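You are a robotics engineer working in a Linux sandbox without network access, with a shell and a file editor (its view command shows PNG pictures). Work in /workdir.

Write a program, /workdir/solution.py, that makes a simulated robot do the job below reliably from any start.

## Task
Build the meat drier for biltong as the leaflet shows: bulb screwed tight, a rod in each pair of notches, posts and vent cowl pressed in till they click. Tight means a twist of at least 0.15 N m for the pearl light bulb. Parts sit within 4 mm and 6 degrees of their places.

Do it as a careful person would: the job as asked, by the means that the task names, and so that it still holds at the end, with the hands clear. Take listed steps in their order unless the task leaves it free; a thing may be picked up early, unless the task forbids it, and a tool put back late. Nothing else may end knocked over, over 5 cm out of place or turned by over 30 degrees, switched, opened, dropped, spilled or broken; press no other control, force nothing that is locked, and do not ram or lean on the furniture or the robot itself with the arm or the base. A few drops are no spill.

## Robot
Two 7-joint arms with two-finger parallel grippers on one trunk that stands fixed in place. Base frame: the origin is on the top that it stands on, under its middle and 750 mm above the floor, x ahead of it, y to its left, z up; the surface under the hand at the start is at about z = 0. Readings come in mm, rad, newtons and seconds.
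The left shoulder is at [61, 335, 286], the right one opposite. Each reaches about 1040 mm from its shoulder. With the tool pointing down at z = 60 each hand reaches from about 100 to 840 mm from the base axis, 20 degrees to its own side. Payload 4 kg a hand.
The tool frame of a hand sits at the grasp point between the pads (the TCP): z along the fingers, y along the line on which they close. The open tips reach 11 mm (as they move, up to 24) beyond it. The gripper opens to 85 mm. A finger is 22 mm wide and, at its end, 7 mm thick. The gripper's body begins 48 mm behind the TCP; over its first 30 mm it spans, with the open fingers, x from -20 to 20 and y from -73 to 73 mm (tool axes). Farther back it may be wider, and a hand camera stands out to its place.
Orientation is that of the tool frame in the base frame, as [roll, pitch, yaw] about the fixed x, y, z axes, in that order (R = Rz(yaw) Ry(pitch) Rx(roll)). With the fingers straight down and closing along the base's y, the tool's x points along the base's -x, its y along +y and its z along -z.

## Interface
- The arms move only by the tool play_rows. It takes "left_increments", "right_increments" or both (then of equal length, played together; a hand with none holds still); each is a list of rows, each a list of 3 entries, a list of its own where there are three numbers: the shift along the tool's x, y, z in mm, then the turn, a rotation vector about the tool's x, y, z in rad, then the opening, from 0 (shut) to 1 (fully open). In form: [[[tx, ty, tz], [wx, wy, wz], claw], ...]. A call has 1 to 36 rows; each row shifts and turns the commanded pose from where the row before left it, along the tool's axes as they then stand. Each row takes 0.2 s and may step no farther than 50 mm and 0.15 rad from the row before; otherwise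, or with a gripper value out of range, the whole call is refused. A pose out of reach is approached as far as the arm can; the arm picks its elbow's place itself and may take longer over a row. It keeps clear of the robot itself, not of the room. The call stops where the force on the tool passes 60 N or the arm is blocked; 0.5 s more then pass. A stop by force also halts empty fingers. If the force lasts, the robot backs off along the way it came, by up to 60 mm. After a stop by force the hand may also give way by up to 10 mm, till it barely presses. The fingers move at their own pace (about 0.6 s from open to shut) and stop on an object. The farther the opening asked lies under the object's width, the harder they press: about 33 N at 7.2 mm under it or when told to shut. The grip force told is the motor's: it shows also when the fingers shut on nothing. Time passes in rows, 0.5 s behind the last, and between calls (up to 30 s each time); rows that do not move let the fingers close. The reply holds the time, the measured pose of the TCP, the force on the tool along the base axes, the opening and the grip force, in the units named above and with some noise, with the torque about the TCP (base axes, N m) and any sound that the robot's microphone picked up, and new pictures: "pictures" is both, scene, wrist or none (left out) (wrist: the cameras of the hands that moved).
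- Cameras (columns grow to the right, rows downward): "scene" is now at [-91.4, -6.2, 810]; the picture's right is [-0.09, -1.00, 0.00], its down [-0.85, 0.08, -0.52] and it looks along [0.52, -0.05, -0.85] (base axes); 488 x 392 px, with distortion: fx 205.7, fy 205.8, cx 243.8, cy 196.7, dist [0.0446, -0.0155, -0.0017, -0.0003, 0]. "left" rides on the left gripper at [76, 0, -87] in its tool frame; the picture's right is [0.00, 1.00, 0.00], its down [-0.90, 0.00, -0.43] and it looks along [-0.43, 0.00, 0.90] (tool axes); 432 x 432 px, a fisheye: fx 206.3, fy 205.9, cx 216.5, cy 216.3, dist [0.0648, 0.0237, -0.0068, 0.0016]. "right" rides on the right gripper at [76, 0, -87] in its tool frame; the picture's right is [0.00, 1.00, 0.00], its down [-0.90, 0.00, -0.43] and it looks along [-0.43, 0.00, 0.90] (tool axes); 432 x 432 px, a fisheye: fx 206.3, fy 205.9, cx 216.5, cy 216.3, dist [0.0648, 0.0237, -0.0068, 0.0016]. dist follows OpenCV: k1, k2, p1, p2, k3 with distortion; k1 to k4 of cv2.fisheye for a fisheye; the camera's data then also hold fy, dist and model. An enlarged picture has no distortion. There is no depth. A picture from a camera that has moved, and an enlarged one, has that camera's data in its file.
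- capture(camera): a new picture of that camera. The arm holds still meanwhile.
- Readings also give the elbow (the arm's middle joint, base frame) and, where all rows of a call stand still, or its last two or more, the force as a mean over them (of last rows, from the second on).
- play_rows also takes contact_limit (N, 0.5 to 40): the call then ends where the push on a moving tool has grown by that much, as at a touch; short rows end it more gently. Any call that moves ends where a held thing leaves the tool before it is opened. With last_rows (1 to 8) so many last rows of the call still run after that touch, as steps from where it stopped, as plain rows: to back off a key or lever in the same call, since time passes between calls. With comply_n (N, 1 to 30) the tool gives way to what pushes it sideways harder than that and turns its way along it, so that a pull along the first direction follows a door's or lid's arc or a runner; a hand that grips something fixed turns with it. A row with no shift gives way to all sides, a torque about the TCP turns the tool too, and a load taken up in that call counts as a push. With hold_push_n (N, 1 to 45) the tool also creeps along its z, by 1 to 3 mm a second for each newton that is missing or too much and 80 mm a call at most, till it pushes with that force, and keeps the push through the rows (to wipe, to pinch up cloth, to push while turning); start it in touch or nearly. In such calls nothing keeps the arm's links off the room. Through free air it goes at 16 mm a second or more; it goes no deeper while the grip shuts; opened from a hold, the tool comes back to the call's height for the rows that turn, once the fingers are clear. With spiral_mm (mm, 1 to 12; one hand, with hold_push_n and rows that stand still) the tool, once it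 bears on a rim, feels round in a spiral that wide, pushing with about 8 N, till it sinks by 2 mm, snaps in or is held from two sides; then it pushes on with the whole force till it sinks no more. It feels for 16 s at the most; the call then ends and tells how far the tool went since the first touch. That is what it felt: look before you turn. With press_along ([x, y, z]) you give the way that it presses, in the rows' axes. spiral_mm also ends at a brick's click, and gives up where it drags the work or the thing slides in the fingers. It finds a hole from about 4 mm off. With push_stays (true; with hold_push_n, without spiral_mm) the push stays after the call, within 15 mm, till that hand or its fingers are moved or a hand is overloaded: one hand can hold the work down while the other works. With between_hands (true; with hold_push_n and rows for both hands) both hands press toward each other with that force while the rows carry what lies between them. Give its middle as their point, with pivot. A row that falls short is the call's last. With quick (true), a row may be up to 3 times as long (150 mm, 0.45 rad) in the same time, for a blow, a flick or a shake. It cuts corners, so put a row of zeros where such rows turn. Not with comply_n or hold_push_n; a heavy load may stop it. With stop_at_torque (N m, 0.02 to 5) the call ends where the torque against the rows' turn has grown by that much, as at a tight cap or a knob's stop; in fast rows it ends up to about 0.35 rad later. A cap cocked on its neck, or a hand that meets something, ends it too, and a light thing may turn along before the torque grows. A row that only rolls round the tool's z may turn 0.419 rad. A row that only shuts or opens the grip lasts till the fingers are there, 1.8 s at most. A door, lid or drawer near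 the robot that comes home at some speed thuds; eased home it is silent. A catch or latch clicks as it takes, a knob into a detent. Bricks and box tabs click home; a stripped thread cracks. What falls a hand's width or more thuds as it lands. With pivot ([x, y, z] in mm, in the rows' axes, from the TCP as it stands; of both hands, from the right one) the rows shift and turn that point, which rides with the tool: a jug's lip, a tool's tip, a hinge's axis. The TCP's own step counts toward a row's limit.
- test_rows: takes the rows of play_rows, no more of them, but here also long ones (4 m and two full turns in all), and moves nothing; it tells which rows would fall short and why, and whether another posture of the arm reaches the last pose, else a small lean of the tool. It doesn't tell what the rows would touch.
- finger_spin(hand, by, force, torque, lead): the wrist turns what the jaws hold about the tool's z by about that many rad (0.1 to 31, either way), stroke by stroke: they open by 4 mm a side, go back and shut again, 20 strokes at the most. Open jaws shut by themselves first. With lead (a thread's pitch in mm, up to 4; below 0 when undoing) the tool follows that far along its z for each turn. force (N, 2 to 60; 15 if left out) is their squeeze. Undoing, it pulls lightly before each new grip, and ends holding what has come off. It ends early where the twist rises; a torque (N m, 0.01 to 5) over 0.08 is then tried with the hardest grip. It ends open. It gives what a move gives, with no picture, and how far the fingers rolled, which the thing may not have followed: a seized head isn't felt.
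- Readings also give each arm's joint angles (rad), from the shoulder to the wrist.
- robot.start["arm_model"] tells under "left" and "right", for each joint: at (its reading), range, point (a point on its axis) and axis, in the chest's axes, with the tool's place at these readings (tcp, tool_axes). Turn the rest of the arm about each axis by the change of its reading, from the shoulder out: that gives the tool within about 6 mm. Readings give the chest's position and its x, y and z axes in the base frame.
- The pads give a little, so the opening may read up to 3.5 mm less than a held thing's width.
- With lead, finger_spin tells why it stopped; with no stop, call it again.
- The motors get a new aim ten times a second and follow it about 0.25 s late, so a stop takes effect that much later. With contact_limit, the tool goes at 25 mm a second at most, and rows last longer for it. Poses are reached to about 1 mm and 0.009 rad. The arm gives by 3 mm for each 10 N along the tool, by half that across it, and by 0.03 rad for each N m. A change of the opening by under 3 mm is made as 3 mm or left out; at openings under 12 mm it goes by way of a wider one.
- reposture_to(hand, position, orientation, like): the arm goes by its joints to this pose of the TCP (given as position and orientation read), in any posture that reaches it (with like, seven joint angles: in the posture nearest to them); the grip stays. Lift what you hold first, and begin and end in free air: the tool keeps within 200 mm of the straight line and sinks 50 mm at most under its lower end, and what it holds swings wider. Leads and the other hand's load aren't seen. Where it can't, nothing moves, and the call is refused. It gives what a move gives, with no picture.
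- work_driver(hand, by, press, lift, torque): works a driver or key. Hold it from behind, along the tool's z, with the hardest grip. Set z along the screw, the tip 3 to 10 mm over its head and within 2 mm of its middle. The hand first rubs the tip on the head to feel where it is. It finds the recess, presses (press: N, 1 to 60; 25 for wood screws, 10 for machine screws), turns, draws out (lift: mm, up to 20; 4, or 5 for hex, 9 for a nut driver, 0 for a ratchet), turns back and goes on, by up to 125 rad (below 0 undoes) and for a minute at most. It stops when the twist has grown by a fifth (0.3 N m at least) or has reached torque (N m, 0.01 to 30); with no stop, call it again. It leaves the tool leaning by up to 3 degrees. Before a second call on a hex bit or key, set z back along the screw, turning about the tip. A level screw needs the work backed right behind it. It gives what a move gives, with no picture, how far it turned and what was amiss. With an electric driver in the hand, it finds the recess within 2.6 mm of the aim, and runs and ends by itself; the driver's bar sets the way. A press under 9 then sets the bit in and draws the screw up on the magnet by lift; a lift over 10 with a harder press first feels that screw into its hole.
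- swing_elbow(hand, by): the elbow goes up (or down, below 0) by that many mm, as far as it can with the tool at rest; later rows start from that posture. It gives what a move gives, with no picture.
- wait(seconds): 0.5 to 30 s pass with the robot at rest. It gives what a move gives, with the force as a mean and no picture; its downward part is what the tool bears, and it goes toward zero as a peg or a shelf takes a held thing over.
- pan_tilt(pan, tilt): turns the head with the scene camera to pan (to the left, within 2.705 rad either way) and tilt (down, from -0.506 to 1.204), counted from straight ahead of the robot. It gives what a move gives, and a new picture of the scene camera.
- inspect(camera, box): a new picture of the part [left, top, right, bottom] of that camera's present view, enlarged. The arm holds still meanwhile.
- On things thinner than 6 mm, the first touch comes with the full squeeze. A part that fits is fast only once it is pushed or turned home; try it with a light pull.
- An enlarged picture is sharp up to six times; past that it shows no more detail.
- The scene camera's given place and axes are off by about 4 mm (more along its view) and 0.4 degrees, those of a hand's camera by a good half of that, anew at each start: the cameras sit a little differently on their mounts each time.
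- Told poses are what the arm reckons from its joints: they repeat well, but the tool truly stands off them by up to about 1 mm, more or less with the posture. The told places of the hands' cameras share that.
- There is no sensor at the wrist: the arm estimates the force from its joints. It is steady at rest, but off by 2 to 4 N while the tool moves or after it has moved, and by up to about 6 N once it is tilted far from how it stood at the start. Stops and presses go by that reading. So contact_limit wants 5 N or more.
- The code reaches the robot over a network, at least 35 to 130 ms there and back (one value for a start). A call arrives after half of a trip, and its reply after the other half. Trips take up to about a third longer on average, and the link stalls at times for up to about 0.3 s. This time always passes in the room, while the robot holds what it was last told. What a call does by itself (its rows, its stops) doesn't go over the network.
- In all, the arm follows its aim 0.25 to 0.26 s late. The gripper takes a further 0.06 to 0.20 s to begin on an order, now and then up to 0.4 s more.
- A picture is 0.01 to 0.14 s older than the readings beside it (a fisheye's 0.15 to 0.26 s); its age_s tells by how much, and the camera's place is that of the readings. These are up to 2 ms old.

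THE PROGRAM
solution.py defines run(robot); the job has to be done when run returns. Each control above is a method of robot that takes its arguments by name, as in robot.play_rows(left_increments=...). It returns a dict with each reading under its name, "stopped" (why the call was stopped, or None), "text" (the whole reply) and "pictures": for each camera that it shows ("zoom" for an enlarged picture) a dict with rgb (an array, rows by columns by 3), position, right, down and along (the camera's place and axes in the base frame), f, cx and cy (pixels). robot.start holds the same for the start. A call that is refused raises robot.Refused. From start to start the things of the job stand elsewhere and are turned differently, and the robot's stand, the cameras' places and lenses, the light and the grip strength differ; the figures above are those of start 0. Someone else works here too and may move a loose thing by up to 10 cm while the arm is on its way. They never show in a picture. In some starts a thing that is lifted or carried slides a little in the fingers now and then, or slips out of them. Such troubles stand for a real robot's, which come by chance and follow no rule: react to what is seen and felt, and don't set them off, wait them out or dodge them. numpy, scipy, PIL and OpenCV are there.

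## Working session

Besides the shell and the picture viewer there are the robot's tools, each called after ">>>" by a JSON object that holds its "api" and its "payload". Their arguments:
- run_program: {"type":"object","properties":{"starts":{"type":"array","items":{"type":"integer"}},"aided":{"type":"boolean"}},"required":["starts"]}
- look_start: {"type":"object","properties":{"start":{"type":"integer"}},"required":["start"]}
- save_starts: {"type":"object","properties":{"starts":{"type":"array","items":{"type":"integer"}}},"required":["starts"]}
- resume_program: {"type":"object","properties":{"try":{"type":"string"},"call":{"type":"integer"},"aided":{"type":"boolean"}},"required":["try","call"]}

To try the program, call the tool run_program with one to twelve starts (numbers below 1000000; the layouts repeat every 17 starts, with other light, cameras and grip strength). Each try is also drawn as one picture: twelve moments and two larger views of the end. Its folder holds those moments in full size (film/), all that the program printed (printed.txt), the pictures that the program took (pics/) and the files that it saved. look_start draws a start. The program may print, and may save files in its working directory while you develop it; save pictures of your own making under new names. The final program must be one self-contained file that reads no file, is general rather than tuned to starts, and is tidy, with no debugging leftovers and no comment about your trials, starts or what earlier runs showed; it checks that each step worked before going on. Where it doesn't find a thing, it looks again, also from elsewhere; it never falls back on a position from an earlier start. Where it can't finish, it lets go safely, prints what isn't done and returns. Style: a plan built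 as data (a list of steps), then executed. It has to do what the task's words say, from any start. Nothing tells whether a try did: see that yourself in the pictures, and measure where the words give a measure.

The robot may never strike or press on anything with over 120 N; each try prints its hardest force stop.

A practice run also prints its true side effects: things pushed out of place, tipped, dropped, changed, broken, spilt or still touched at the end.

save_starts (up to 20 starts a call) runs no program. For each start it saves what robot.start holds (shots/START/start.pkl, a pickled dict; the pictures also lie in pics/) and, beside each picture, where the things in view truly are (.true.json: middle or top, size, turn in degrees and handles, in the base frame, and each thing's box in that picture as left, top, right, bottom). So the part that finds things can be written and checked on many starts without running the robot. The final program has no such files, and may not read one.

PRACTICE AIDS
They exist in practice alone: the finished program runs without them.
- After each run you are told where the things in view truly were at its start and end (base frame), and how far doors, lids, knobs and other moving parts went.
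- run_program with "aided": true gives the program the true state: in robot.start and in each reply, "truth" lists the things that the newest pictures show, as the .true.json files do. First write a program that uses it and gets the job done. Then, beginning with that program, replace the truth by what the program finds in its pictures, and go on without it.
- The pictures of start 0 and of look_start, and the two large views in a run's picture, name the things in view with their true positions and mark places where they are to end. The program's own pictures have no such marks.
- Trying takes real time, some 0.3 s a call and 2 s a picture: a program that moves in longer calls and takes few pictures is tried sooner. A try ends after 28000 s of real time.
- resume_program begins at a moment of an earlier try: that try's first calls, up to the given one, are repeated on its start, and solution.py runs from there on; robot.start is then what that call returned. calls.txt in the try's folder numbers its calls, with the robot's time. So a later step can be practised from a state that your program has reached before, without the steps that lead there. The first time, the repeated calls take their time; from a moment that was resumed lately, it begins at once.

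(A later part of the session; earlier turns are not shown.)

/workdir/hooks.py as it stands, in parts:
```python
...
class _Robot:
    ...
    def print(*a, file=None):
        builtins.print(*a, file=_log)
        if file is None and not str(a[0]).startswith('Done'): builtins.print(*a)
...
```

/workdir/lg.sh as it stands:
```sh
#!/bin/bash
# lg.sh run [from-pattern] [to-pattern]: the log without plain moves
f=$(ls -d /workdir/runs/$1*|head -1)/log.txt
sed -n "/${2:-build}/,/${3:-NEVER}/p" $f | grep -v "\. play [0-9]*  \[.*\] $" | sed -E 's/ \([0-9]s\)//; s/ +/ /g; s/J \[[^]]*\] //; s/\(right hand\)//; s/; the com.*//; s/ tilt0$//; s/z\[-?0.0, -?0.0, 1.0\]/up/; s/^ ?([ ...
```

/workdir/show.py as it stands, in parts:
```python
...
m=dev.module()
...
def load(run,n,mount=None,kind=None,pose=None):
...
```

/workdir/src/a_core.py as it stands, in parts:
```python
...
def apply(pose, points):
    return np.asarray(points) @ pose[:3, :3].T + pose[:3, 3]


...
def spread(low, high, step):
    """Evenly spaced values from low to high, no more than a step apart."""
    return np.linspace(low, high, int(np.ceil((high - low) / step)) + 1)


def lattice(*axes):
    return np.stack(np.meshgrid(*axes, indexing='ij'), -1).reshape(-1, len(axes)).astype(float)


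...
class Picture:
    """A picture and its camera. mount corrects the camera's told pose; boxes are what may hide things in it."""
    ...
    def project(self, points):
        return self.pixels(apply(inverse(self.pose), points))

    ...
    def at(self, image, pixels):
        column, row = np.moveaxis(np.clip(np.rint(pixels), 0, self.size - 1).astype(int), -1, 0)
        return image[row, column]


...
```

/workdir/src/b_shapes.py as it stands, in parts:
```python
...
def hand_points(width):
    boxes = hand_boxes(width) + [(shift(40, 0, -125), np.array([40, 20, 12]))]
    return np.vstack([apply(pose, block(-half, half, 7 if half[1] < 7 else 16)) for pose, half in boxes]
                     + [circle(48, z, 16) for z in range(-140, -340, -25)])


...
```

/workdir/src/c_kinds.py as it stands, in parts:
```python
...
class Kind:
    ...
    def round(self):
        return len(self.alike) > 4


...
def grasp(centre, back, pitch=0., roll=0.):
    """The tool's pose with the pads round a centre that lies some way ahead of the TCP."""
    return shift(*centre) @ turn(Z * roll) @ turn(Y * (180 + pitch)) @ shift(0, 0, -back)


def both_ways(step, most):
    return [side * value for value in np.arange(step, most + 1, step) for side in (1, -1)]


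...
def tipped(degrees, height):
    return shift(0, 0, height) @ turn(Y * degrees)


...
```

>>> {"api": "run_program", "payload": {"starts": [4,5,10,13,15], "aided": true}}

```text
start 4: the program ran to its end; ended at 106 s after 92 calls; force stops 0; side effects: none; picture: runs/029_start4/film.png
truly, at the start (base frame, mm): bulb guard middle [598.0, -371.0, 59.0], turned 135.0 degrees; end panel middle [285.0, 19.0, 111.0], turned 135.0 degrees; clear side pane middle [203.0, 101.0, 111.0], turned 135.0 degrees; end panel middle [246.0, 58.0, 111.0], turned 135.0 degrees; clear side pane middle [161.0, 143.0, 111.0], turned 135.0 degrees; hanging rod middle [527.0, -52.0, 28.0], turned 135.0 degrees; hanging rod middle [557.0, -22.0, 28.0], turned 135.0 degrees; hanging rod middle [587.0, 7.0, 28.0], turned 135.0 degrees; drier lid middle [760.0, -268.0, 29.0], turned 46.0 degrees; pearl light bulb middle [584.0, -267.0, 31.0], turned -110.0 degrees; corner post middle [410.0, 156.0, 121.0], turned 135.0 degrees; corner post middle [370.0, 195.0, 121.0], turned 135.0 degrees; corner post middle [331.0, 235.0, 121.0], turned 135.0 degrees; corner post middle [291.0, 274.0, 121.0], turned 135.0 degrees; vent cowl middle [737.0, -488.0, 22.0], turned -69.0 degrees; meat drier leaflet middle [439.0, -461.0, 133.0], turned 132.0 degrees
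truly, at the end (base frame, mm): bulb guard middle [598.0, -371.0, 59.0], turned 135.0 degrees; end panel middle [285.0, 19.0, 111.0], turned 135.0 degrees; clear side pane middle [204.0, 101.0, 111.0], turned 135.0 degrees; end panel middle [246.0, 58.0, 111.0], turned 135.0 degrees; clear side pane middle [162.0, 145.0, 111.0], turned 135.0 degrees; hanging rod middle [527.0, -52.0, 28.0], turned 135.0 degrees; hanging rod middle [557.0, -22.0, 28.0], turned 135.0 degrees; hanging rod middle [587.0, 7.0, 28.0], turned 135.0 degrees; drier lid middle [760.0, -268.0, 29.0], turned 46.0 degrees; pearl light bulb middle [584.0, -267.0, 31.0], turned -110.0 degrees; corner post middle [410.0, 156.0, 121.0], turned 135.0 degrees; corner post middle [370.0, 195.0, 121.0], turned 135.0 degrees; corner post middle [331.0, 235.0, 121.0], turned 135.0 degrees; corner post middle [291.0, 274.0, 121.0], turned 135.0 degrees; vent cowl middle [737.0, -488.0, 22.0], turned -69.0 degrees
{'name': 'clear side pane', 'centre': [203.0, 101.0, 111.0], 'size': [3.0, 170.0, 198.0], 'yaw': 135.0, 'tilt': 2, 'foot_top_z': [12.0, 210.0]}

start 5: the program ran to its end; ended at 107 s after 92 calls; force stops 0; side effects: none; picture: runs/029_start5/film.png
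truly, at the start (base frame, mm): bulb guard middle [608.0, -405.0, 59.0], turned 45.0 degrees; end panel middle [285.0, 19.0, 111.0], turned 135.0 degrees; clear side pane middle [203.0, 101.0, 111.0], turned 135.0 degrees; end panel middle [246.0, 58.0, 111.0], turned 135.0 degrees; clear side pane middle [161.0, 143.0, 111.0], turned 135.0 degrees; hanging rod middle [527.0, -52.0, 28.0], turned 135.0 degrees; hanging rod middle [557.0, -22.0, 28.0], turned 135.0 degrees; hanging rod middle [587.0, 7.0, 28.0], turned 135.0 degrees; drier lid middle [732.0, -272.0, 29.0], turned 135.0 degrees; pearl light bulb middle [569.0, -352.0, 31.0], turned -94.0 degrees; corner post middle [410.0, 156.0, 121.0], turned 135.0 degrees; corner post middle [370.0, 195.0, 121.0], turned 135.0 degrees; corner post middle [331.0, 235.0, 121.0], turned 135.0 degrees; corner post middle [291.0, 274.0, 121.0], turned 135.0 degrees; vent cowl middle [740.0, -483.0, 22.0], turned -52.0 degrees; rubber stamp middle [163.0, -870.0, 109.0], turned 45.0 degrees
truly, at the end (base frame, mm): bulb guard middle [608.0, -405.0, 59.0], turned 45.0 degrees; end panel middle [285.0, 19.0, 111.0], turned 135.0 degrees; clear side pane middle [204.0, 102.0, 111.0], turned 135.0 degrees; end panel middle [246.0, 58.0, 111.0], turned 135.0 degrees; clear side pane middle [159.0, 145.0, 111.0], turned 135.0 degrees; hanging rod middle [527.0, -52.0, 28.0], turned 135.0 degrees; hanging rod middle [557.0, -22.0, 28.0], turned 135.0 degrees; hanging rod middle [587.0, 7.0, 28.0], turned 135.0 degrees; drier lid middle [732.0, -272.0, 29.0], turned 135.0 degrees; pearl light bulb middle [569.0, -352.0, 31.0], turned -94.0 degrees; corner post middle [410.0, 156.0, 121.0], turned 135.0 degrees; corner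 post middle [370.0, 195.0, 121.0], turned 135.0 degrees; corner post middle [331.0, 235.0, 121.0], turned 135.0 degrees; corner post middle [291.0, 274.0, 121.0], turned 135.0 degrees; vent cowl middle [740.0, -483.0, 22.0], turned -52.0 degrees
{'name': 'clear side pane', 'centre': [203.0, 101.0, 111.0], 'size': [3.0, 170.0, 198.0], 'yaw': 135.0, 'tilt': 2, 'foot_top_z': [12.0, 210.0]}

start 10: the program ran to its end; ended at 102 s after 92 calls; force stops 0; side effects: none; picture: runs/029_start10/film.png
truly, at the start (base frame, mm): bulb guard middle [569.0, -293.0, 59.0], turned -34.0 degrees; end panel middle [285.0, 19.0, 111.0], turned 135.0 degrees; clear side pane middle [203.0, 101.0, 111.0], turned 135.0 degrees; end panel middle [246.0, 58.0, 111.0], turned 135.0 degrees; clear side pane middle [161.0, 143.0, 111.0], turned 135.0 degrees; hanging rod middle [527.0, -52.0, 28.0], turned 135.0 degrees; hanging rod middle [557.0, -22.0, 28.0], turned 135.0 degrees; hanging rod middle [587.0, 7.0, 28.0], turned 135.0 degrees; drier lid middle [732.0, -272.0, 29.0], turned 135.0 degrees; pearl light bulb middle [732.0, -487.0, 24.0], turned 83.0 degrees; corner post middle [410.0, 156.0, 121.0], turned 135.0 degrees; corner post middle [370.0, 195.0, 121.0], turned 135.0 degrees; corner post middle [331.0, 235.0, 121.0], turned 135.0 degrees; corner post middle [291.0, 274.0, 121.0], turned 135.0 degrees; vent cowl middle [636.0, -372.0, 28.0], turned -19.0 degrees; meat drier leaflet middle [454.0, -465.0, 133.0], turned 131.0 degrees
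truly, at the end (base frame, mm): bulb guard middle [569.0, -293.0, 59.0], turned -34.0 degrees; end panel middle [285.0, 19.0, 111.0], turned 135.0 degrees; clear side pane middle [203.0, 101.0, 111.0], turned 135.0 degrees; end panel middle [246.0, 58.0, 111.0], turned 135.0 degrees; clear side pane middle [160.0, 143.0, 111.0], turned 135.0 degrees; hanging rod middle [527.0, -52.0, 28.0], turned 135.0 degrees; hanging rod middle [557.0, -22.0, 28.0], turned 135.0 degrees; hanging rod middle [587.0, 7.0, 28.0], turned 135.0 degrees; drier lid middle [732.0, -272.0, 29.0], turned 135.0 degrees; pearl light bulb middle [732.0, -487.0, 24.0], turned 83.0 degrees; corner post middle [410.0, 156.0, 121.0], turned 135.0 degrees; corner post middle [370.0, 195.0, 121.0], turned 135.0 degrees; corner post middle [331.0, 235.0, 121.0], turned 135.0 degrees; corner post middle [291.0, 274.0, 121.0], turned 135.0 degrees; vent cowl middle [636.0, -372.0, 28.0], turned -19.0 degrees
{'name': 'clear side pane', 'centre': [203.0, 101.0, 111.0], 'size': [3.0, 170.0, 198.0], 'yaw': 135.0, 'tilt': 2, 'foot_top_z': [12.0, 210.0]}

start 13: the program ran to its end; ended at 104 s after 92 calls; force stops 0; side effects: none; picture: runs/029_start13/film.png
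truly, at the start (base frame, mm): bulb guard middle [613.0, -407.0, 59.0], turned 142.0 degrees; end panel middle [285.0, 19.0, 111.0], turned 135.0 degrees; clear side pane middle [203.0, 101.0, 111.0], turned 135.0 degrees; end panel middle [246.0, 58.0, 111.0], turned 135.0 degrees; clear side pane middle [161.0, 143.0, 111.0], turned 135.0 degrees; hanging rod middle [527.0, -52.0, 28.0], turned 135.0 degrees; hanging rod middle [557.0, -23.0, 28.0], turned 135.0 degrees; hanging rod middle [587.0, 7.0, 28.0], turned 135.0 degrees; drier lid middle [704.0, -260.0, 29.0], turned -28.0 degrees; pearl light bulb middle [527.0, -315.0, 47.0], turned 135.0 degrees; corner post middle [410.0, 156.0, 121.0], turned 135.0 degrees; corner post middle [371.0, 195.0, 121.0], turned 135.0 degrees; corner post middle [331.0, 235.0, 121.0], turned 135.0 degrees; corner post middle [291.0, 274.0, 121.0], turned 135.0 degrees; vent cowl middle [767.0, -464.0, 16.0], turned -57.0 degrees; drier board middle [484.0, -95.0, 18.0], turned 135.0 degrees
truly, at the end (base frame, mm): bulb guard middle [613.0, -407.0, 59.0], turned 142.0 degrees; end panel middle [285.0, 19.0, 111.0], turned 135.0 degrees; clear side pane middle [202.0, 102.0, 111.0], turned 135.0 degrees; end panel middle [246.0, 58.0, 111.0], turned 135.0 degrees; clear side pane middle [160.0, 142.0, 111.0], turned 135.0 degrees; hanging rod middle [527.0, -52.0, 28.0], turned 135.0 degrees; hanging rod middle [557.0, -23.0, 28.0], turned 135.0 degrees; hanging rod middle [587.0, 7.0, 28.0], turned 135.0 degrees; drier lid middle [704.0, -260.0, 29.0], turned -28.0 degrees; pearl light bulb middle [527.0, -315.0, 47.0], turned 135.0 degrees; corner post middle [410.0, 156.0, 121.0], turned 135.0 degrees; corner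 post middle [371.0, 195.0, 121.0], turned 135.0 degrees; corner post middle [331.0, 235.0, 121.0], turned 135.0 degrees; corner post middle [291.0, 274.0, 121.0], turned 135.0 degrees; vent cowl middle [767.0, -464.0, 16.0], turned -57.0 degrees
{'name': 'clear side pane', 'centre': [203.0, 101.0, 111.0], 'size': [3.0, 170.0, 198.0], 'yaw': 135.0, 'tilt': 2, 'foot_top_z': [12.0, 210.0]}

start 15: the program ran to its end; ended at 98 s after 92 calls; force stops 0; side effects: none; picture: runs/029_start15/film.png
truly, at the start (base frame, mm): bulb guard middle [587.0, -359.0, 59.0], turned 55.0 degrees; end panel middle [285.0, 19.0, 111.0], turned 135.0 degrees; clear side pane middle [203.0, 101.0, 111.0], turned 135.0 degrees; end panel middle [246.0, 58.0, 111.0], turned 135.0 degrees; clear side pane middle [161.0, 143.0, 111.0], turned 135.0 degrees; hanging rod middle [527.0, -52.0, 28.0], turned 135.0 degrees; hanging rod middle [557.0, -22.0, 28.0], turned 135.0 degrees; hanging rod middle [587.0, 7.0, 28.0], turned 135.0 degrees; drier lid middle [757.0, -226.0, 29.0], turned -36.0 degrees; pearl light bulb middle [654.0, -438.0, 31.0], turned -154.0 degrees; corner post middle [410.0, 156.0, 121.0], turned 135.0 degrees; corner post middle [370.0, 195.0, 121.0], turned 135.0 degrees; corner post middle [331.0, 235.0, 121.0], turned 135.0 degrees; corner post middle [291.0, 274.0, 121.0], turned 135.0 degrees; vent cowl middle [752.0, -473.0, 22.0], turned 139.0 degrees; meat drier leaflet middle [418.0, -460.0, 133.0], turned 131.0 degrees
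truly, at the end (base frame, mm): bulb guard middle [587.0, -359.0, 59.0], turned 55.0 degrees; end panel middle [285.0, 19.0, 111.0], turned 135.0 degrees; clear side pane middle [204.0, 102.0, 111.0], turned 135.0 degrees; end panel middle [246.0, 58.0, 111.0], turned 135.0 degrees; clear side pane middle [161.0, 142.0, 111.0], turned 135.0 degrees; hanging rod middle [527.0, -52.0, 28.0], turned 135.0 degrees; hanging rod middle [557.0, -22.0, 28.0], turned 135.0 degrees; hanging rod middle [587.0, 7.0, 28.0], turned 135.0 degrees; drier lid middle [757.0, -226.0, 29.0], turned -36.0 degrees; pearl light bulb middle [654.0, -438.0, 31.0], turned -154.0 degrees; corner post middle [410.0, 156.0, 121.0], turned 135.0 degrees; corner post middle [370.0, 195.0, 121.0], turned 135.0 degrees; corner post middle [331.0, 235.0, 121.0], turned 135.0 degrees; corner post middle [291.0, 274.0, 121.0], turned 135.0 degrees; vent cowl middle [752.0, -473.0, 22.0], turned 139.0 degrees
{'name': 'clear side pane', 'centre': [203.0, 101.0, 111.0], 'size': [3.0, 170.0, 198.0], 'yaw': 135.0, 'tilt': 2, 'foot_top_z': [12.0, 210.0]}
```

```bash
cd /workdir; cat > t16.py <<'EOF'
from show import *
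import glob
rows=[]
for run in sorted(glob.glob('runs/029*')):
    D=pickle.load(open(run+'/band.pkl','rb')); ims=[]
    for d in D[1::2]:
        p=m.Picture(d['data']); ys=np.arange(-6,6,.07); xs=m.spread(11,46,.15)[::-1]
        rays=m.lattice(xs,ys,[-33]); px=p.project(m.apply(d['tool'],rays)).astype(np.float32).reshape(-1,len(ys),2)
        im=cv2.remap(p.rgb,px[...,0],px[...,1],cv2.INTER_CUBIC)[...,::-1]; im=np.ascontiguousarray(np.clip(255*(np.maximum(im,0)/200)**.6,0,255).astype(np.uint8))
        cv2.putText(im,f"{d['depth']:.0f}",(3,14),0,.5,(0,255,255)); ims.append(im)
    rows.append(np.hstack(ims))
cv2.imwrite('v/a.png',np.vstack(rows))
EOF
python3 t16.py
```

```text
(no output)
```

View /workdir/v/a.png

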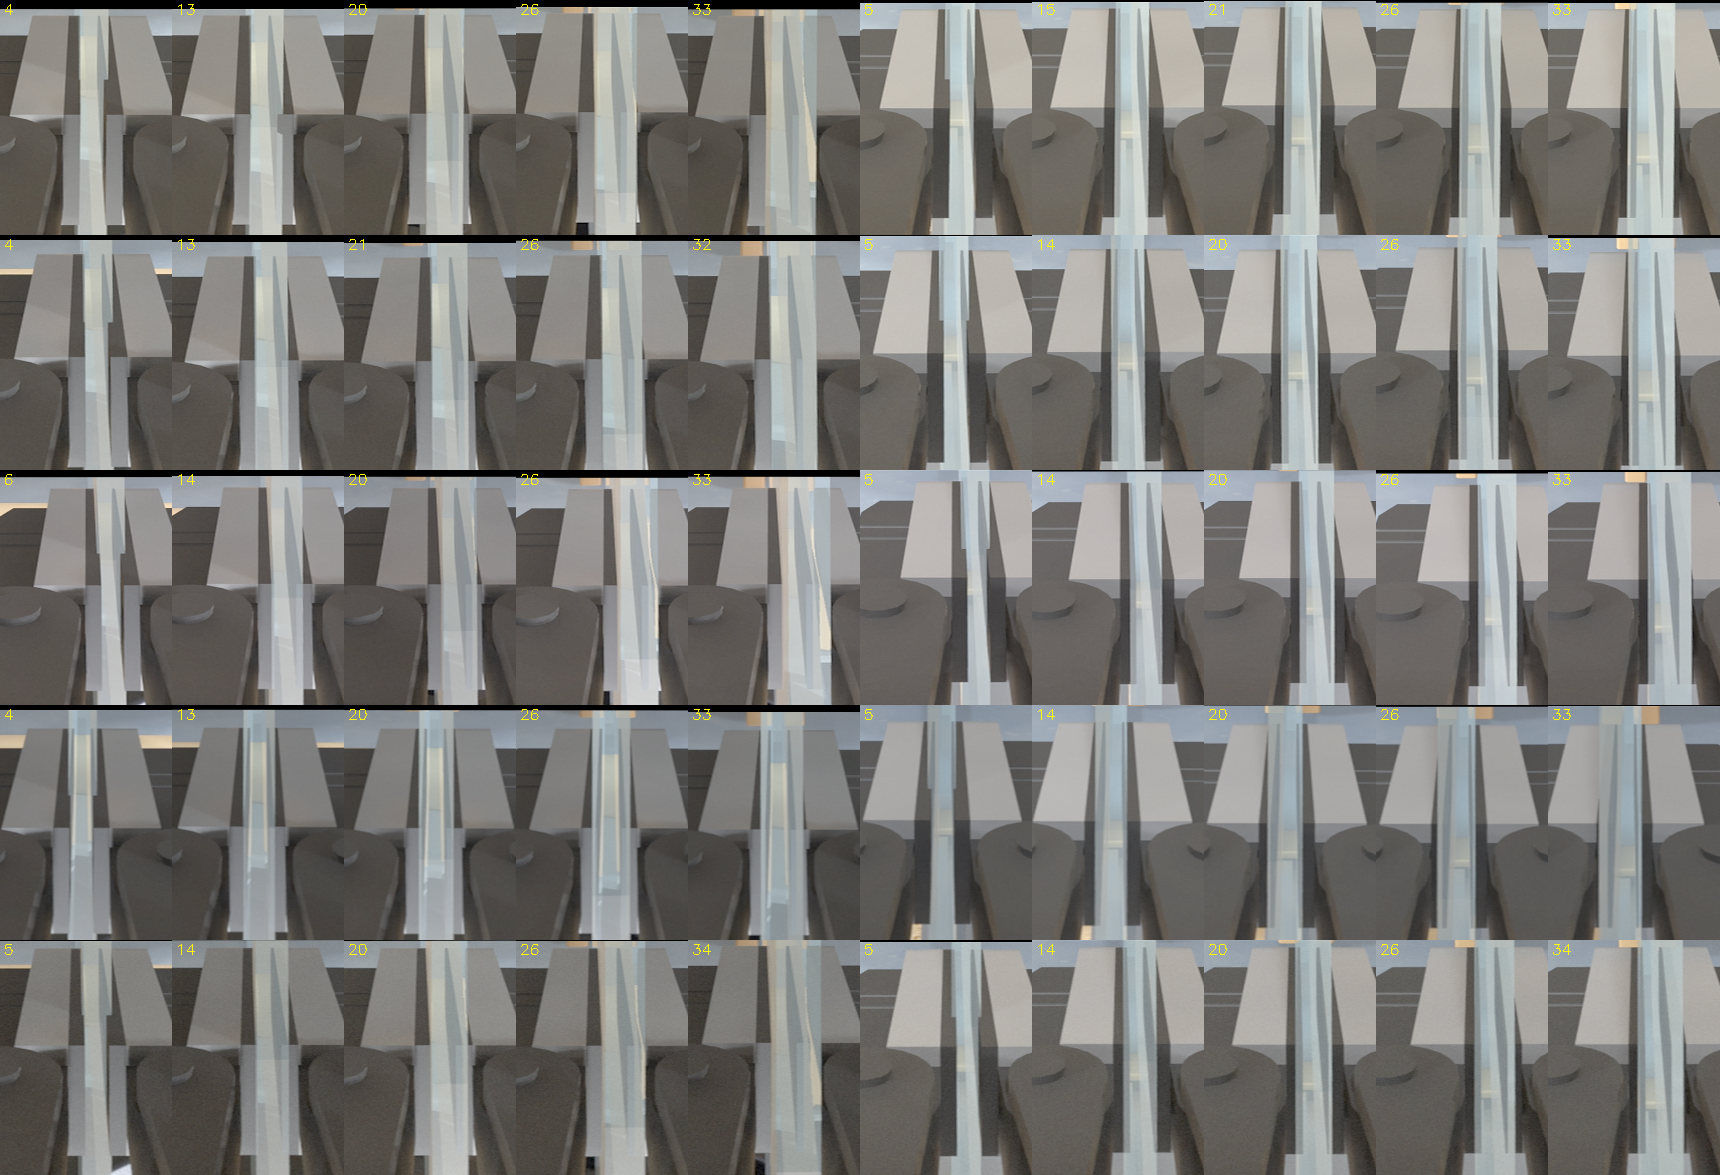

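```bash
cd /workdir; cat > t17.py <<'EOF'
from show import *
import glob
from scipy import ndimage
import matplotlib; matplotlib.use('Agg'); import matplotlib.pyplot as plt
fig,ax=plt.subplots(5,10,figsize=(18,9))
for i,run in enumerate(sorted(glob.glob('runs/029*'))):
    D=pickle.load(open(run+'/band.pkl','rb')); out=[]
    for j,d in enumerate(D):
        p=m.Picture(d['data']); ys=np.arange(-7,7,.05); xs=m.spread(29,42,.25)
        rays=m.lattice(xs,ys,[-33]); px=p.project(m.apply(d['tool'],rays))
        r,g,b=p.at(p.rgb,px).reshape(len(xs),len(ys),3).mean(0).T
        tint=g-r; s=ndimage.gaussian_filter1d(tint,2,order=1); w=(s.argmin()-s.argmax())*.05
        out.append(f"{d['depth']:.0f}/{87-54*3/w:.0f}")
        if j%2: ax[i,j//2].plot(ys,tint); ax[i,j//2].plot(ys,g/10); ax[i,j//2].set_title(out[-1])
    print(run[5:],' '.join(out))
plt.tight_layout(); plt.savefig('v/a.png',dpi=90)
EOF
python3 t17.py
```

```text
Traceback (most recent call last):
  File "/workdir/t17.py", line 4, in <module>
    import matplotlib; matplotlib.use('Agg'); import matplotlib.pyplot as plt
    ^^^^^^^^^^^^^^^^^
ModuleNotFoundError: No module named 'matplotlib'
```

```bash
cd /workdir; cat > t17.py <<'EOF'
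from show import *
import glob
from scipy import ndimage
im=np.full((1000,1800,3),255,np.uint8)
for i,run in enumerate(sorted(glob.glob('runs/029*'))):
    D=pickle.load(open(run+'/band.pkl','rb')); out=[]
    for j,d in enumerate(D):
        p=m.Picture(d['data']); ys=np.arange(-7,7,.05); xs=m.spread(29,42,.25)
        rays=m.lattice(xs,ys,[-33]); px=p.project(m.apply(d['tool'],rays))
        r,g,b=p.at(p.rgb,px).reshape(len(xs),len(ys),3).mean(0).T
        tint=g-r; s=ndimage.gaussian_filter1d(tint,2,order=1); w=(s.argmin()-s.argmax())*.05
        out.append(f"{d['depth']:.0f}/{87-54*3/w:.0f}")
        if j%2:
            for v,c in ((tint*5,(255,0,0)),(g*.8,(0,0,255))): cv2.polylines(im,[np.c_[j//2*180+(ys+7)*12.5,i*200+160-v].astype(np.int32)],False,c)
            cv2.putText(im,out[-1],(j//2*180,i*200+20),0,.5,(0,0,0))
    print(run[5:],' '.join(out))
cv2.imwrite('v/a.png',im)
EOF
python3 t17.py
```

```text
029_start10 4/-8 4/-6 13/17 13/17 20/22 20/23 26/27 26/28 33/35 33/36 6/-6 5/-6 14/20 15/18 20/8 21/22 27/13 26/29 34/36 33/37
029_start13 5/10 4/8 14/18 13/18 20/25 21/25 25/28 26/29 34/36 32/37 5/-6 5/-3 14/2 14/2 20/8 20/8 26/13 26/15 33/22 33/23
029_start15 5/2 6/-11 13/13 14/12 20/20 20/20 26/26 26/25 33/32 33/32 6/-8 5/-11 14/15 14/6 20/10 20/10 26/27 26/18 33/33 33/33
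029_start4 5/-33 4/627 13/-38 13/-33 20/-21 20/-25 26/-14 26/-14 33/33 33/-18 5/-93 5/-93 14/-43 14/-43 20/-29 20/-29 26/-29 26/-29 33/-29 33/-29
029_start5 5/-8 5/-8 14/15 14/17 19/21 20/22 26/29 26/29 33/36 34/36 5/-8 5/-6 14/18 14/18 20/25 20/23 26/30 26/21 33/36 34/36
```

View /workdir/v/a.png

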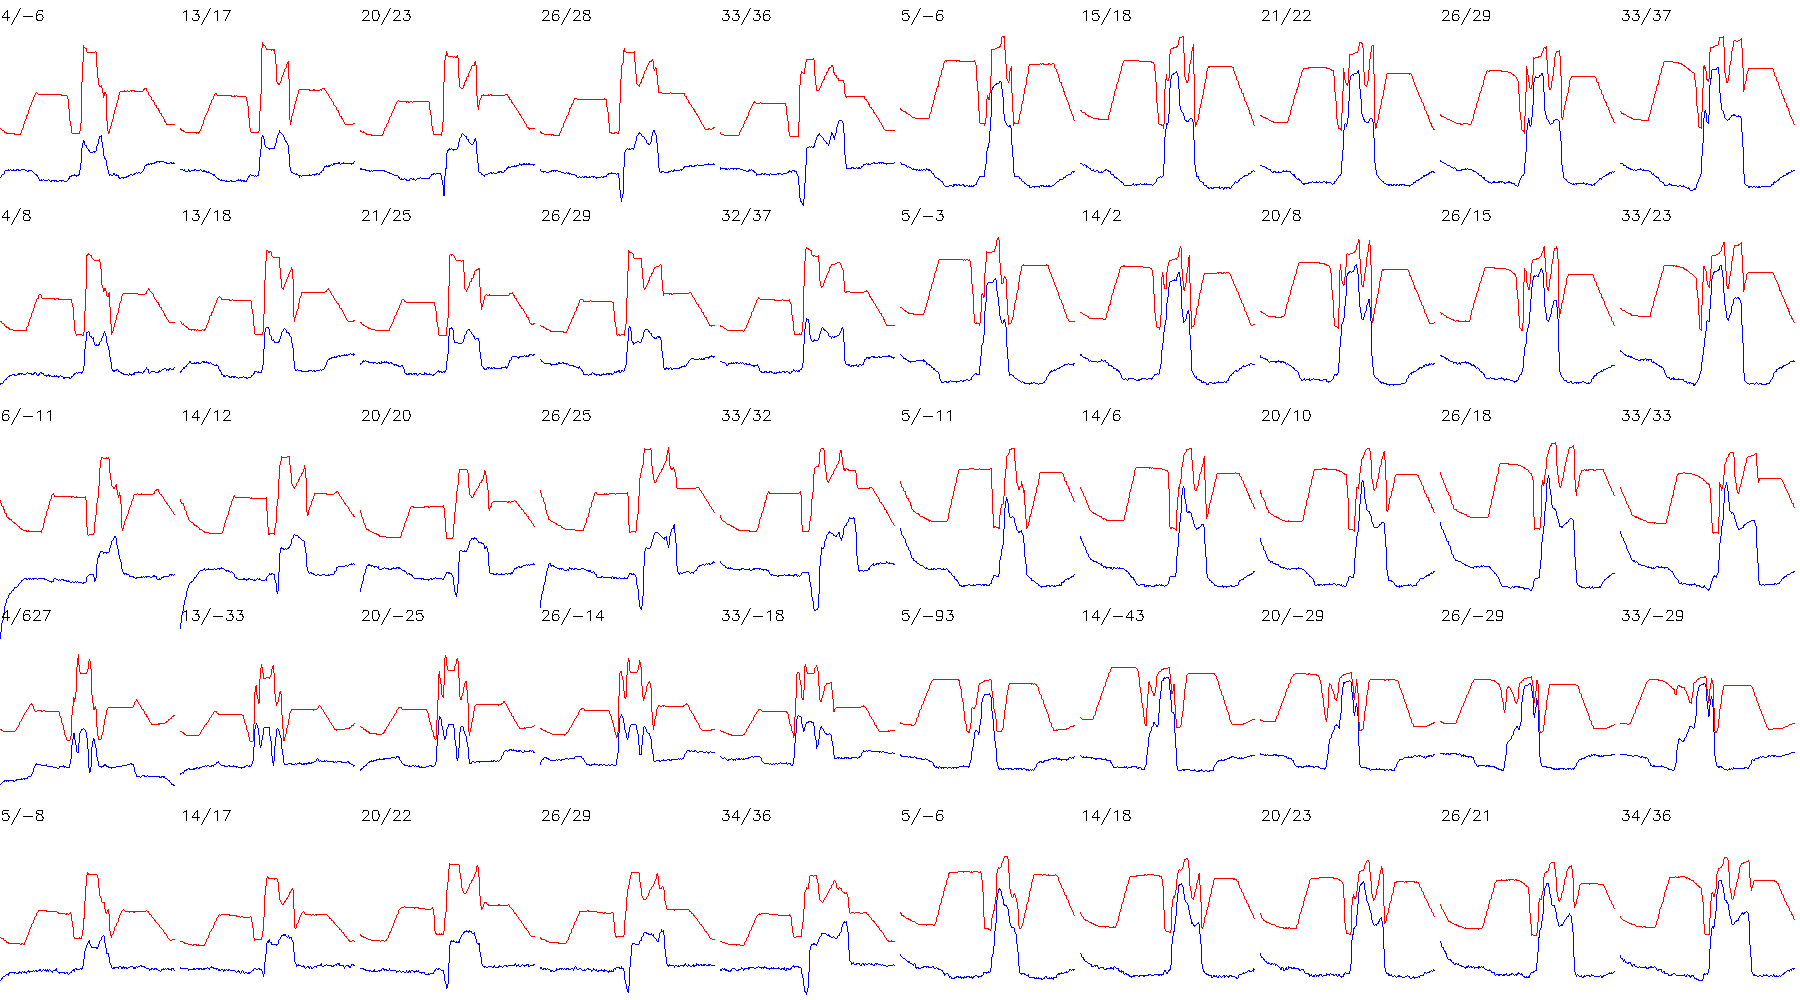

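```bash
cd /workdir; cat > t17.py <<'EOF'
from show import *
import glob
from scipy import ndimage
def width(p,tool,x0=29,x1=42,thr=.035):
    ys=np.arange(-6,6,.04); xs=m.spread(x0,x1,.25)
    px=p.project(m.apply(tool,m.lattice(xs,ys,[-33])))
    r,g,b=p.at(cv2.GaussianBlur(p.rgb,(0,0),1),px).reshape(len(xs),len(ys),3).T+10
    tint=np.median(np.log(g/r),axis=1)
    band=np.flatnonzero(tint>np.percentile(tint,35)+thr)
    return (band[-1]-band[0]+1)*.04 if len(band) else 1e-3
if __name__=='__main__':
  for a in ((29,42,.025),(29,42,.04),(14,42,.03),(14,27,.03)):
    print(a)
    for i,run in enumerate(sorted(glob.glob('runs/029*'))):
        D=pickle.load(open(run+'/band.pkl','rb'))
        print(run[9:],' '.join(f"{87-54*3/width(m.Picture(d['data']),d['tool'],*a)-d['depth']:3.0f}" for d in D))
EOF
python3 t17.py
```

```text
(29, 42, 0.025)
start10   8   8   8   8   3   4   3   3   4   4   8   8   8   8   7   7   6   7   5   5
start13  10   9   8  11   7   8   7   7   6   8   8  10   7   7   7   8   7   5   5   6
start15   1   0   3   0   0   2   2   1  -0   0   5   5   7   5   5   4   4   4   3   3
start4   6   8   6   6   5   5   5   5   4   4   4   5   4   5   4   3   3   3   2   2
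start5   4   6   7   7   5   5   5   5   4   3   8   7  10   8   9   8   6   7   6   5
(29, 42, 0.04)
start10   4   3   5   6  -0  -0  -2  -1   0   0   5   8   7   7   5   5   5   6   4   5
start13   6   5   7   6   5   6   3   4   4   5   6   8   6   6   5   7   5   4   4   4
start15  -4  -1  -0  -4  -3  -1  -1  -2  -4  -4   5   4   6   4   3   2   4   2   2   2
start4   3   5   4   5   3   3   3   3   2   2   1   1   3   2   2   2   1   0  -0   0
start5  -2   3   2   2   0   2   2   2   2   1   5   5   7   6   7   7   6   6   5   4
(14, 42, 0.03)
start10  44  43  35  35  29  28  23  22  20  20   4   2  11  11   9   8   8   9   6   7
start13  12  28  26  26  18  18  20  11   7  17  -1  -1  10  10   9   8   8   7   7   7
start15  40  40  32  31  26  27  19  22  16  18 -11 -10   8   6   7   6   6   5   4   5
start4  41  43  27  34  25  17  13  13   7   7  -1  -1   8   8   6   6   5   4   3   4
start5  43  44  34  34  27  29  23  23  20  19  -1  -1  12  12   9   9   8   9   7   6
(14, 27, 0.03)
start10  46  45  37  37  30  30  24  24  16  20   6  13  14  15  12  11  10  11   8   9
start13  46  46  37  37  30  30  25  24  19  20  23  23  22  22  13  13  11  11   9   8
start15  43  42  34  33  27  27  21  21  18  19  15  13  14  17   8   9   8   7   6   6
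start4  44  45  35  36  29  29  23  23  16  16   3   7  12  12   9  10   9   8   5   7
start5  45  45  36  36  30  30  23  24  21  20  21  20  17  22  13  16  12  11   8   8
```

```bash
cd /workdir; cat > t18.py <<'EOF'
from show import *
from scipy.spatial import cKDTree
k=m.POST_KIND; T=cKDTree(k.body)
H=m.hand_points(40)
for z in (190,173,150,125,109):
    print(z,[(p,round(T.query(m.apply(m.grasp((0,0,z),25,p),H))[0].min())) for p in m.both_ways(15,90)])
# floor clearance of a lying post
for back in (18,22,24,25):
    print(back,[(p,round(min(m.apply(m.tipped(90,10)@m.grasp((0,0,173),back,p),m.hand_points(w))[:,2].min() for w in (20,40)),1)) for p in m.both_ways(15,90) if (m.tipped(90,10)@m.grasp((0,0,173),back,p))[2,2]<-.25])
for K in (m.GUARD_KIND,m.COWL_KIND,m.BULB_KIND,m.ROD_KIND,m.LID_KIND):
    T=cKDTree(K.body); print(K.name,min(round(T.query(m.apply(g,m.hand_points(K.gap)))[0].min(),1) for g in K.grasps))
EOF
python3 t18.py; ./lg.sh 028_start13 "= 3 " "NEVER" | sed -n 8,60p | cut -c1-140
```

```text
190 [(np.int64(15), 10), (np.int64(-15), 10), (np.int64(30), 10), (np.int64(-30), 10), (np.int64(45), 10), (np.int64(-45), 10), (np.int64(60), 10), (np.int64(-60), 10), (np.int64(75), 10), (np.int64(-75), 10), (np.int64(90), 10), (np.int64(-90), 10)]
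173 [(np.int64(15), 10), (np.int64(-15), 10), (np.int64(30), 10), (np.int64(-30), 10), (np.int64(45), 10), (np.int64(-45), 10), (np.int64(60), 10), (np.int64(-60), 10), (np.int64(75), 10), (np.int64(-75), 10), (np.int64(90), 10), (np.int64(-90), 10)]
150 [(np.int64(15), 5), (np.int64(-15), 5), (np.int64(30), 8), (np.int64(-30), 8), (np.int64(45), 10), (np.int64(-45), 10), (np.int64(60), 10), (np.int64(-60), 10), (np.int64(75), 10), (np.int64(-75), 10), (np.int64(90), 10), (np.int64(-90), 10)]
125 [(np.int64(15), 1), (np.int64(-15), 1), (np.int64(30), 8), (np.int64(-30), 8), (np.int64(45), 10), (np.int64(-45), 10), (np.int64(60), 10), (np.int64(-60), 10), (np.int64(75), 10), (np.int64(-75), 10), (np.int64(90), 10), (np.int64(-90), 10)]
109 [(np.int64(15), 1), (np.int64(-15), 1), (np.int64(30), 8), (np.int64(-30), 8), (np.int64(45), 10), (np.int64(-45), 10), (np.int64(60), 10), (np.int64(-60), 10), (np.int64(75), 10), (np.int64(-75), 10), (np.int64(90), 10), (np.int64(-90), 10)]
18 [(np.int64(-15), np.float64(-2.3)), (np.int64(-30), np.float64(-2.7)), (np.int64(-45), np.float64(-2.3)), (np.int64(-60), np.float64(-1.0)), (np.int64(-75), np.float64(1.0)), (np.int64(-90), np.float64(3.7))]
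22 [(np.int64(-15), np.float64(-1.2)), (np.int64(-30), np.float64(-0.7)), (np.int64(-45), np.float64(0.6)), (np.int64(-60), np.float64(2.5)), (np.int64(-75), np.float64(4.9)), (np.int64(-90), np.float64(7.7))]
24 [(np.int64(-15), np.float64(-0.7)), (np.int64(-30), np.float64(0.3)), (np.int64(-45), np.float64(2.0)), (np.int64(-60), np.float64(4.2)), (np.int64(-75), np.float64(6.8)), (np.int64(-90), np.float64(9.7))]
25 [(np.int64(-15), np.float64(-0.5)), (np.int64(-30), np.float64(0.8)), (np.int64(-45), np.float64(2.7)), (np.int64(-60), np.float64(5.1)), (np.int64(-75), np.float64(7.8)), (np.int64(-90), np.float64(10.7))]
guard 9.7
cowl 10.0
bulb 7.5
rod 5.1
lid 4.8
169 FAULT in row 0 of 3
170 . play 3 {'cl': 10} [ 285.7 -123.3 224.7] w20.0 F [0, 1, -1] 
172 < fit #116 POST q0.68 [ 287. -122.7 50.1] up h-180.4 ERR[ 0.6 1.1 16.1]
172 < fit #117 POST q0.60 [ 287.3 -122.4 30.6] up h-180.3 ERR[ 0.7 1.2 -3.4]
172 < fit #118 POST q0.71 [ 287. -122.7 34.8] up h-180.4 ERR[0.6 1.1 0.8]
172 < look_at_grip check_grip grip [ -0.1 -0.4 174.6] [-0. -0.3 0. ] ERR[ 0.6 1.1 16.1]
172 FAULT in row 9 of 21
173 . play 21 {'cl': 10} [149.6 13. 228.7] w11.6 F [0, 2, -1] 
press in post 2: the post slipped out of the fingers
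173 > recover 
174 . play 6 {'cl': 15} [149.8 13.2 288.4] w11.6 F [0, 0, 0] 
178 < fit #119 POST q0.06 [148.1 0.8 56.9] z[0.01, 0.05, 1.0] h-181.0 ERR[ 35.5 86.3 143.7] tilt90
178 < fit #120 POST q0.06 [145.2 -1. 12. ] z[-0.02, -0.05, 1.0] h-180.2 ERR[29.7 73.8 98.8] tilt90
178 > seek post
184 < fit #121 POST q0.27 [282.3 77.5 13. ] z[-0.04, 0.0, 1.0] h-7.9 ERR[-63.8 202.3 1. ]
184 < fit #122 POST q0.21 [285. 33.2 26.9] z[-0.03, -0.05, 1.0] h-76.3 ERR[-60.1 152.8 14.7]
184 < fit #123 POST q0.27 [237.4 -4.3 11.3] z[-0.02, 0.0, 1.0] h-89.5 ERR[-107.2 120.8 -0.7]
184 < fit #124 POST q0.26 [277.6 -3.2 10. ] z[-0.07, -0.01, 1.0] h-260.0 ERR[-71.5 120.7 -2.3]
184 < fit #125 POST q0.19 [224.2 95.8 26.7] z[0.02, -0.03, 1.0] h-92.4 ERR[113. 172.7 113.6] tilt90
184 < fit #126 POST q0.30 [297.8 19.8 15.5] z[-0.16, -0.02, 0.99] h-179.4 ERR[-61.4 142.4 2.1]
184 < fit #127 POST q0.24 [282.9 61.9 18.2] z[-0.01, -0.21, 0.98] h-90.8 ERR[-60.3 164. 3.8]
184 < fit #128 POST q0.27 [-30.8 -11.2 41.7] z[-0.14, 0.02, 0.99] h-187.9 ERR[ 43.6 -13.3 18.6]
184 < fit #129 POST q0.17 [227.1 73.8 10.5] z[0.0, -0.15, 0.99] h-89.3 ERR[113.7 138. 96.3] tilt90
184 < fit #130 POST q0.18 [261.6 13.5 13.2] z[0.08, 0.15, 0.99] h-301.0 ERR[-72. 154.7 -0.4]
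184 < fit #131 POST q0.20 [288.7 27. 34.2] z[-0.04, 0.33, 0.94] h-273.5 ERR[-57.5 187.3 16.1]
184 < fit #132 POST q0.37 [-38.7 -5. 41.2] z[-0.3, 0.05, 0.95] h-186.4 ERR[19.2 -4.7 14.2]
184 < fit #133 POST q0.30 [ 68. -27.1 16.8] z[-0.35, 0.01, 0.94] h-189.6 ERR[119.8 -31.1 -12.2]
184 < fit #134 POST q0.28 [ 56.3 -67.4 13.7] z[-0.26, 0.12, 0.96] h-191.5 ERR[-85.6 26. 96.1] tilt90
184 < fit #135 POST q0.25 [-1.3 11.2 38.4] z[-0.29, -0.06, 0.96] h-170.5 ERR[57.7 -0.2 11.7]
184 < fit #136 POST q0.79 [219.7 -81.9 25.9] z[-1.0, 0.02, -0.01] h-86.6 ERR[-2.9 -0.2 3.1] tilt90
184 < fit #137 POST q0.68 [172. -80.5 28.1] z[-1.0, 0.02, -0.02] h-42.2 ERR[-50.6 1.6 3.9] tilt90
184 < fit #138 POST q0.58 [141.9 -87.4 20.4] z[-0.99, 0.17, 0.0] h-100.7 ERR[-79.1 11.3 -1.5] tilt90
184 < fit #139 POST q0.62 [ 118.1 -148. 28.4] z[-1.0, -0.02, -0.03] h-47.8 ERR[-104.5 -70. 3.6] tilt90
184 < fit #140 POST q0.73 [ 15.1 -77.9 29. ] z[1.0, -0.02, -0.01] h-105.0 ERR[10.5 0.3 5.5] tilt90
184 < detect post 6 [219.7 -81.9 25.9] z[-1.0, 0.02, -0.01] h-86.6 ERR[-2.9 -0.2 3.1] tilt90 (16s)
188 < fit #141 POST q0.85 [219.4 -81. 26.3] z[-1.0, 0.02, 0.01] h-101.3 ERR[-3.1 0.8 5.1] tilt90
188 < fit #142 POST q0.88 [219.1 -81. 26.4] z[-1.0, 0.01, -0.02] h-64.7 ERR[-3.4 0.7 1.8] tilt90
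188 < seek (17s)
188 < choose [inf, 0.0, 0.0, 0.0]
188 > put_aside 
press in post 2: the hand has no room at the post
188 > recover 
189 . play 6 {'cl': 15} [-68. -37.3 325.2] w11.6 F [0, 1, 0] 
193 < fit #143 POST q0.88 [219.7 -80.8 25.7] z[-1.0, 0.02, -0.01] h-74.3 ERR[-2.8 0.9 2.1] tilt90
193 < fit #144 POST q0.87 [219.8 -80.8 25.4] z[-1.0, 0.02, -0.0] h-86.4 ERR[-2.7 0.9 3. ] tilt90
193 < choose [inf, 0.0, 0.0, 0.0]
193 > put_aside 
press in post 2: the hand has no room at the post
193 > recover 
194 . play 6 {'cl': 15} [-67.8 -36.3 323.4] w11.6 F [0, 1, 0] 
198 < fit #145 POST q0.83 [219.6 -80.8 25.8] z[-1.0, 0.01, 0.0] h-94.5 ERR[-2.9 0.8 3.9] tilt90
198 < fit #146 POST q0.85 [219.5 -80.8 26.1] z[-1.0, 0.01, -0.02] h-52.6 ERR[-3. 0.8 2.1] tilt90
198 < choose [inf, 0.0, 0.0, 0.0]
```

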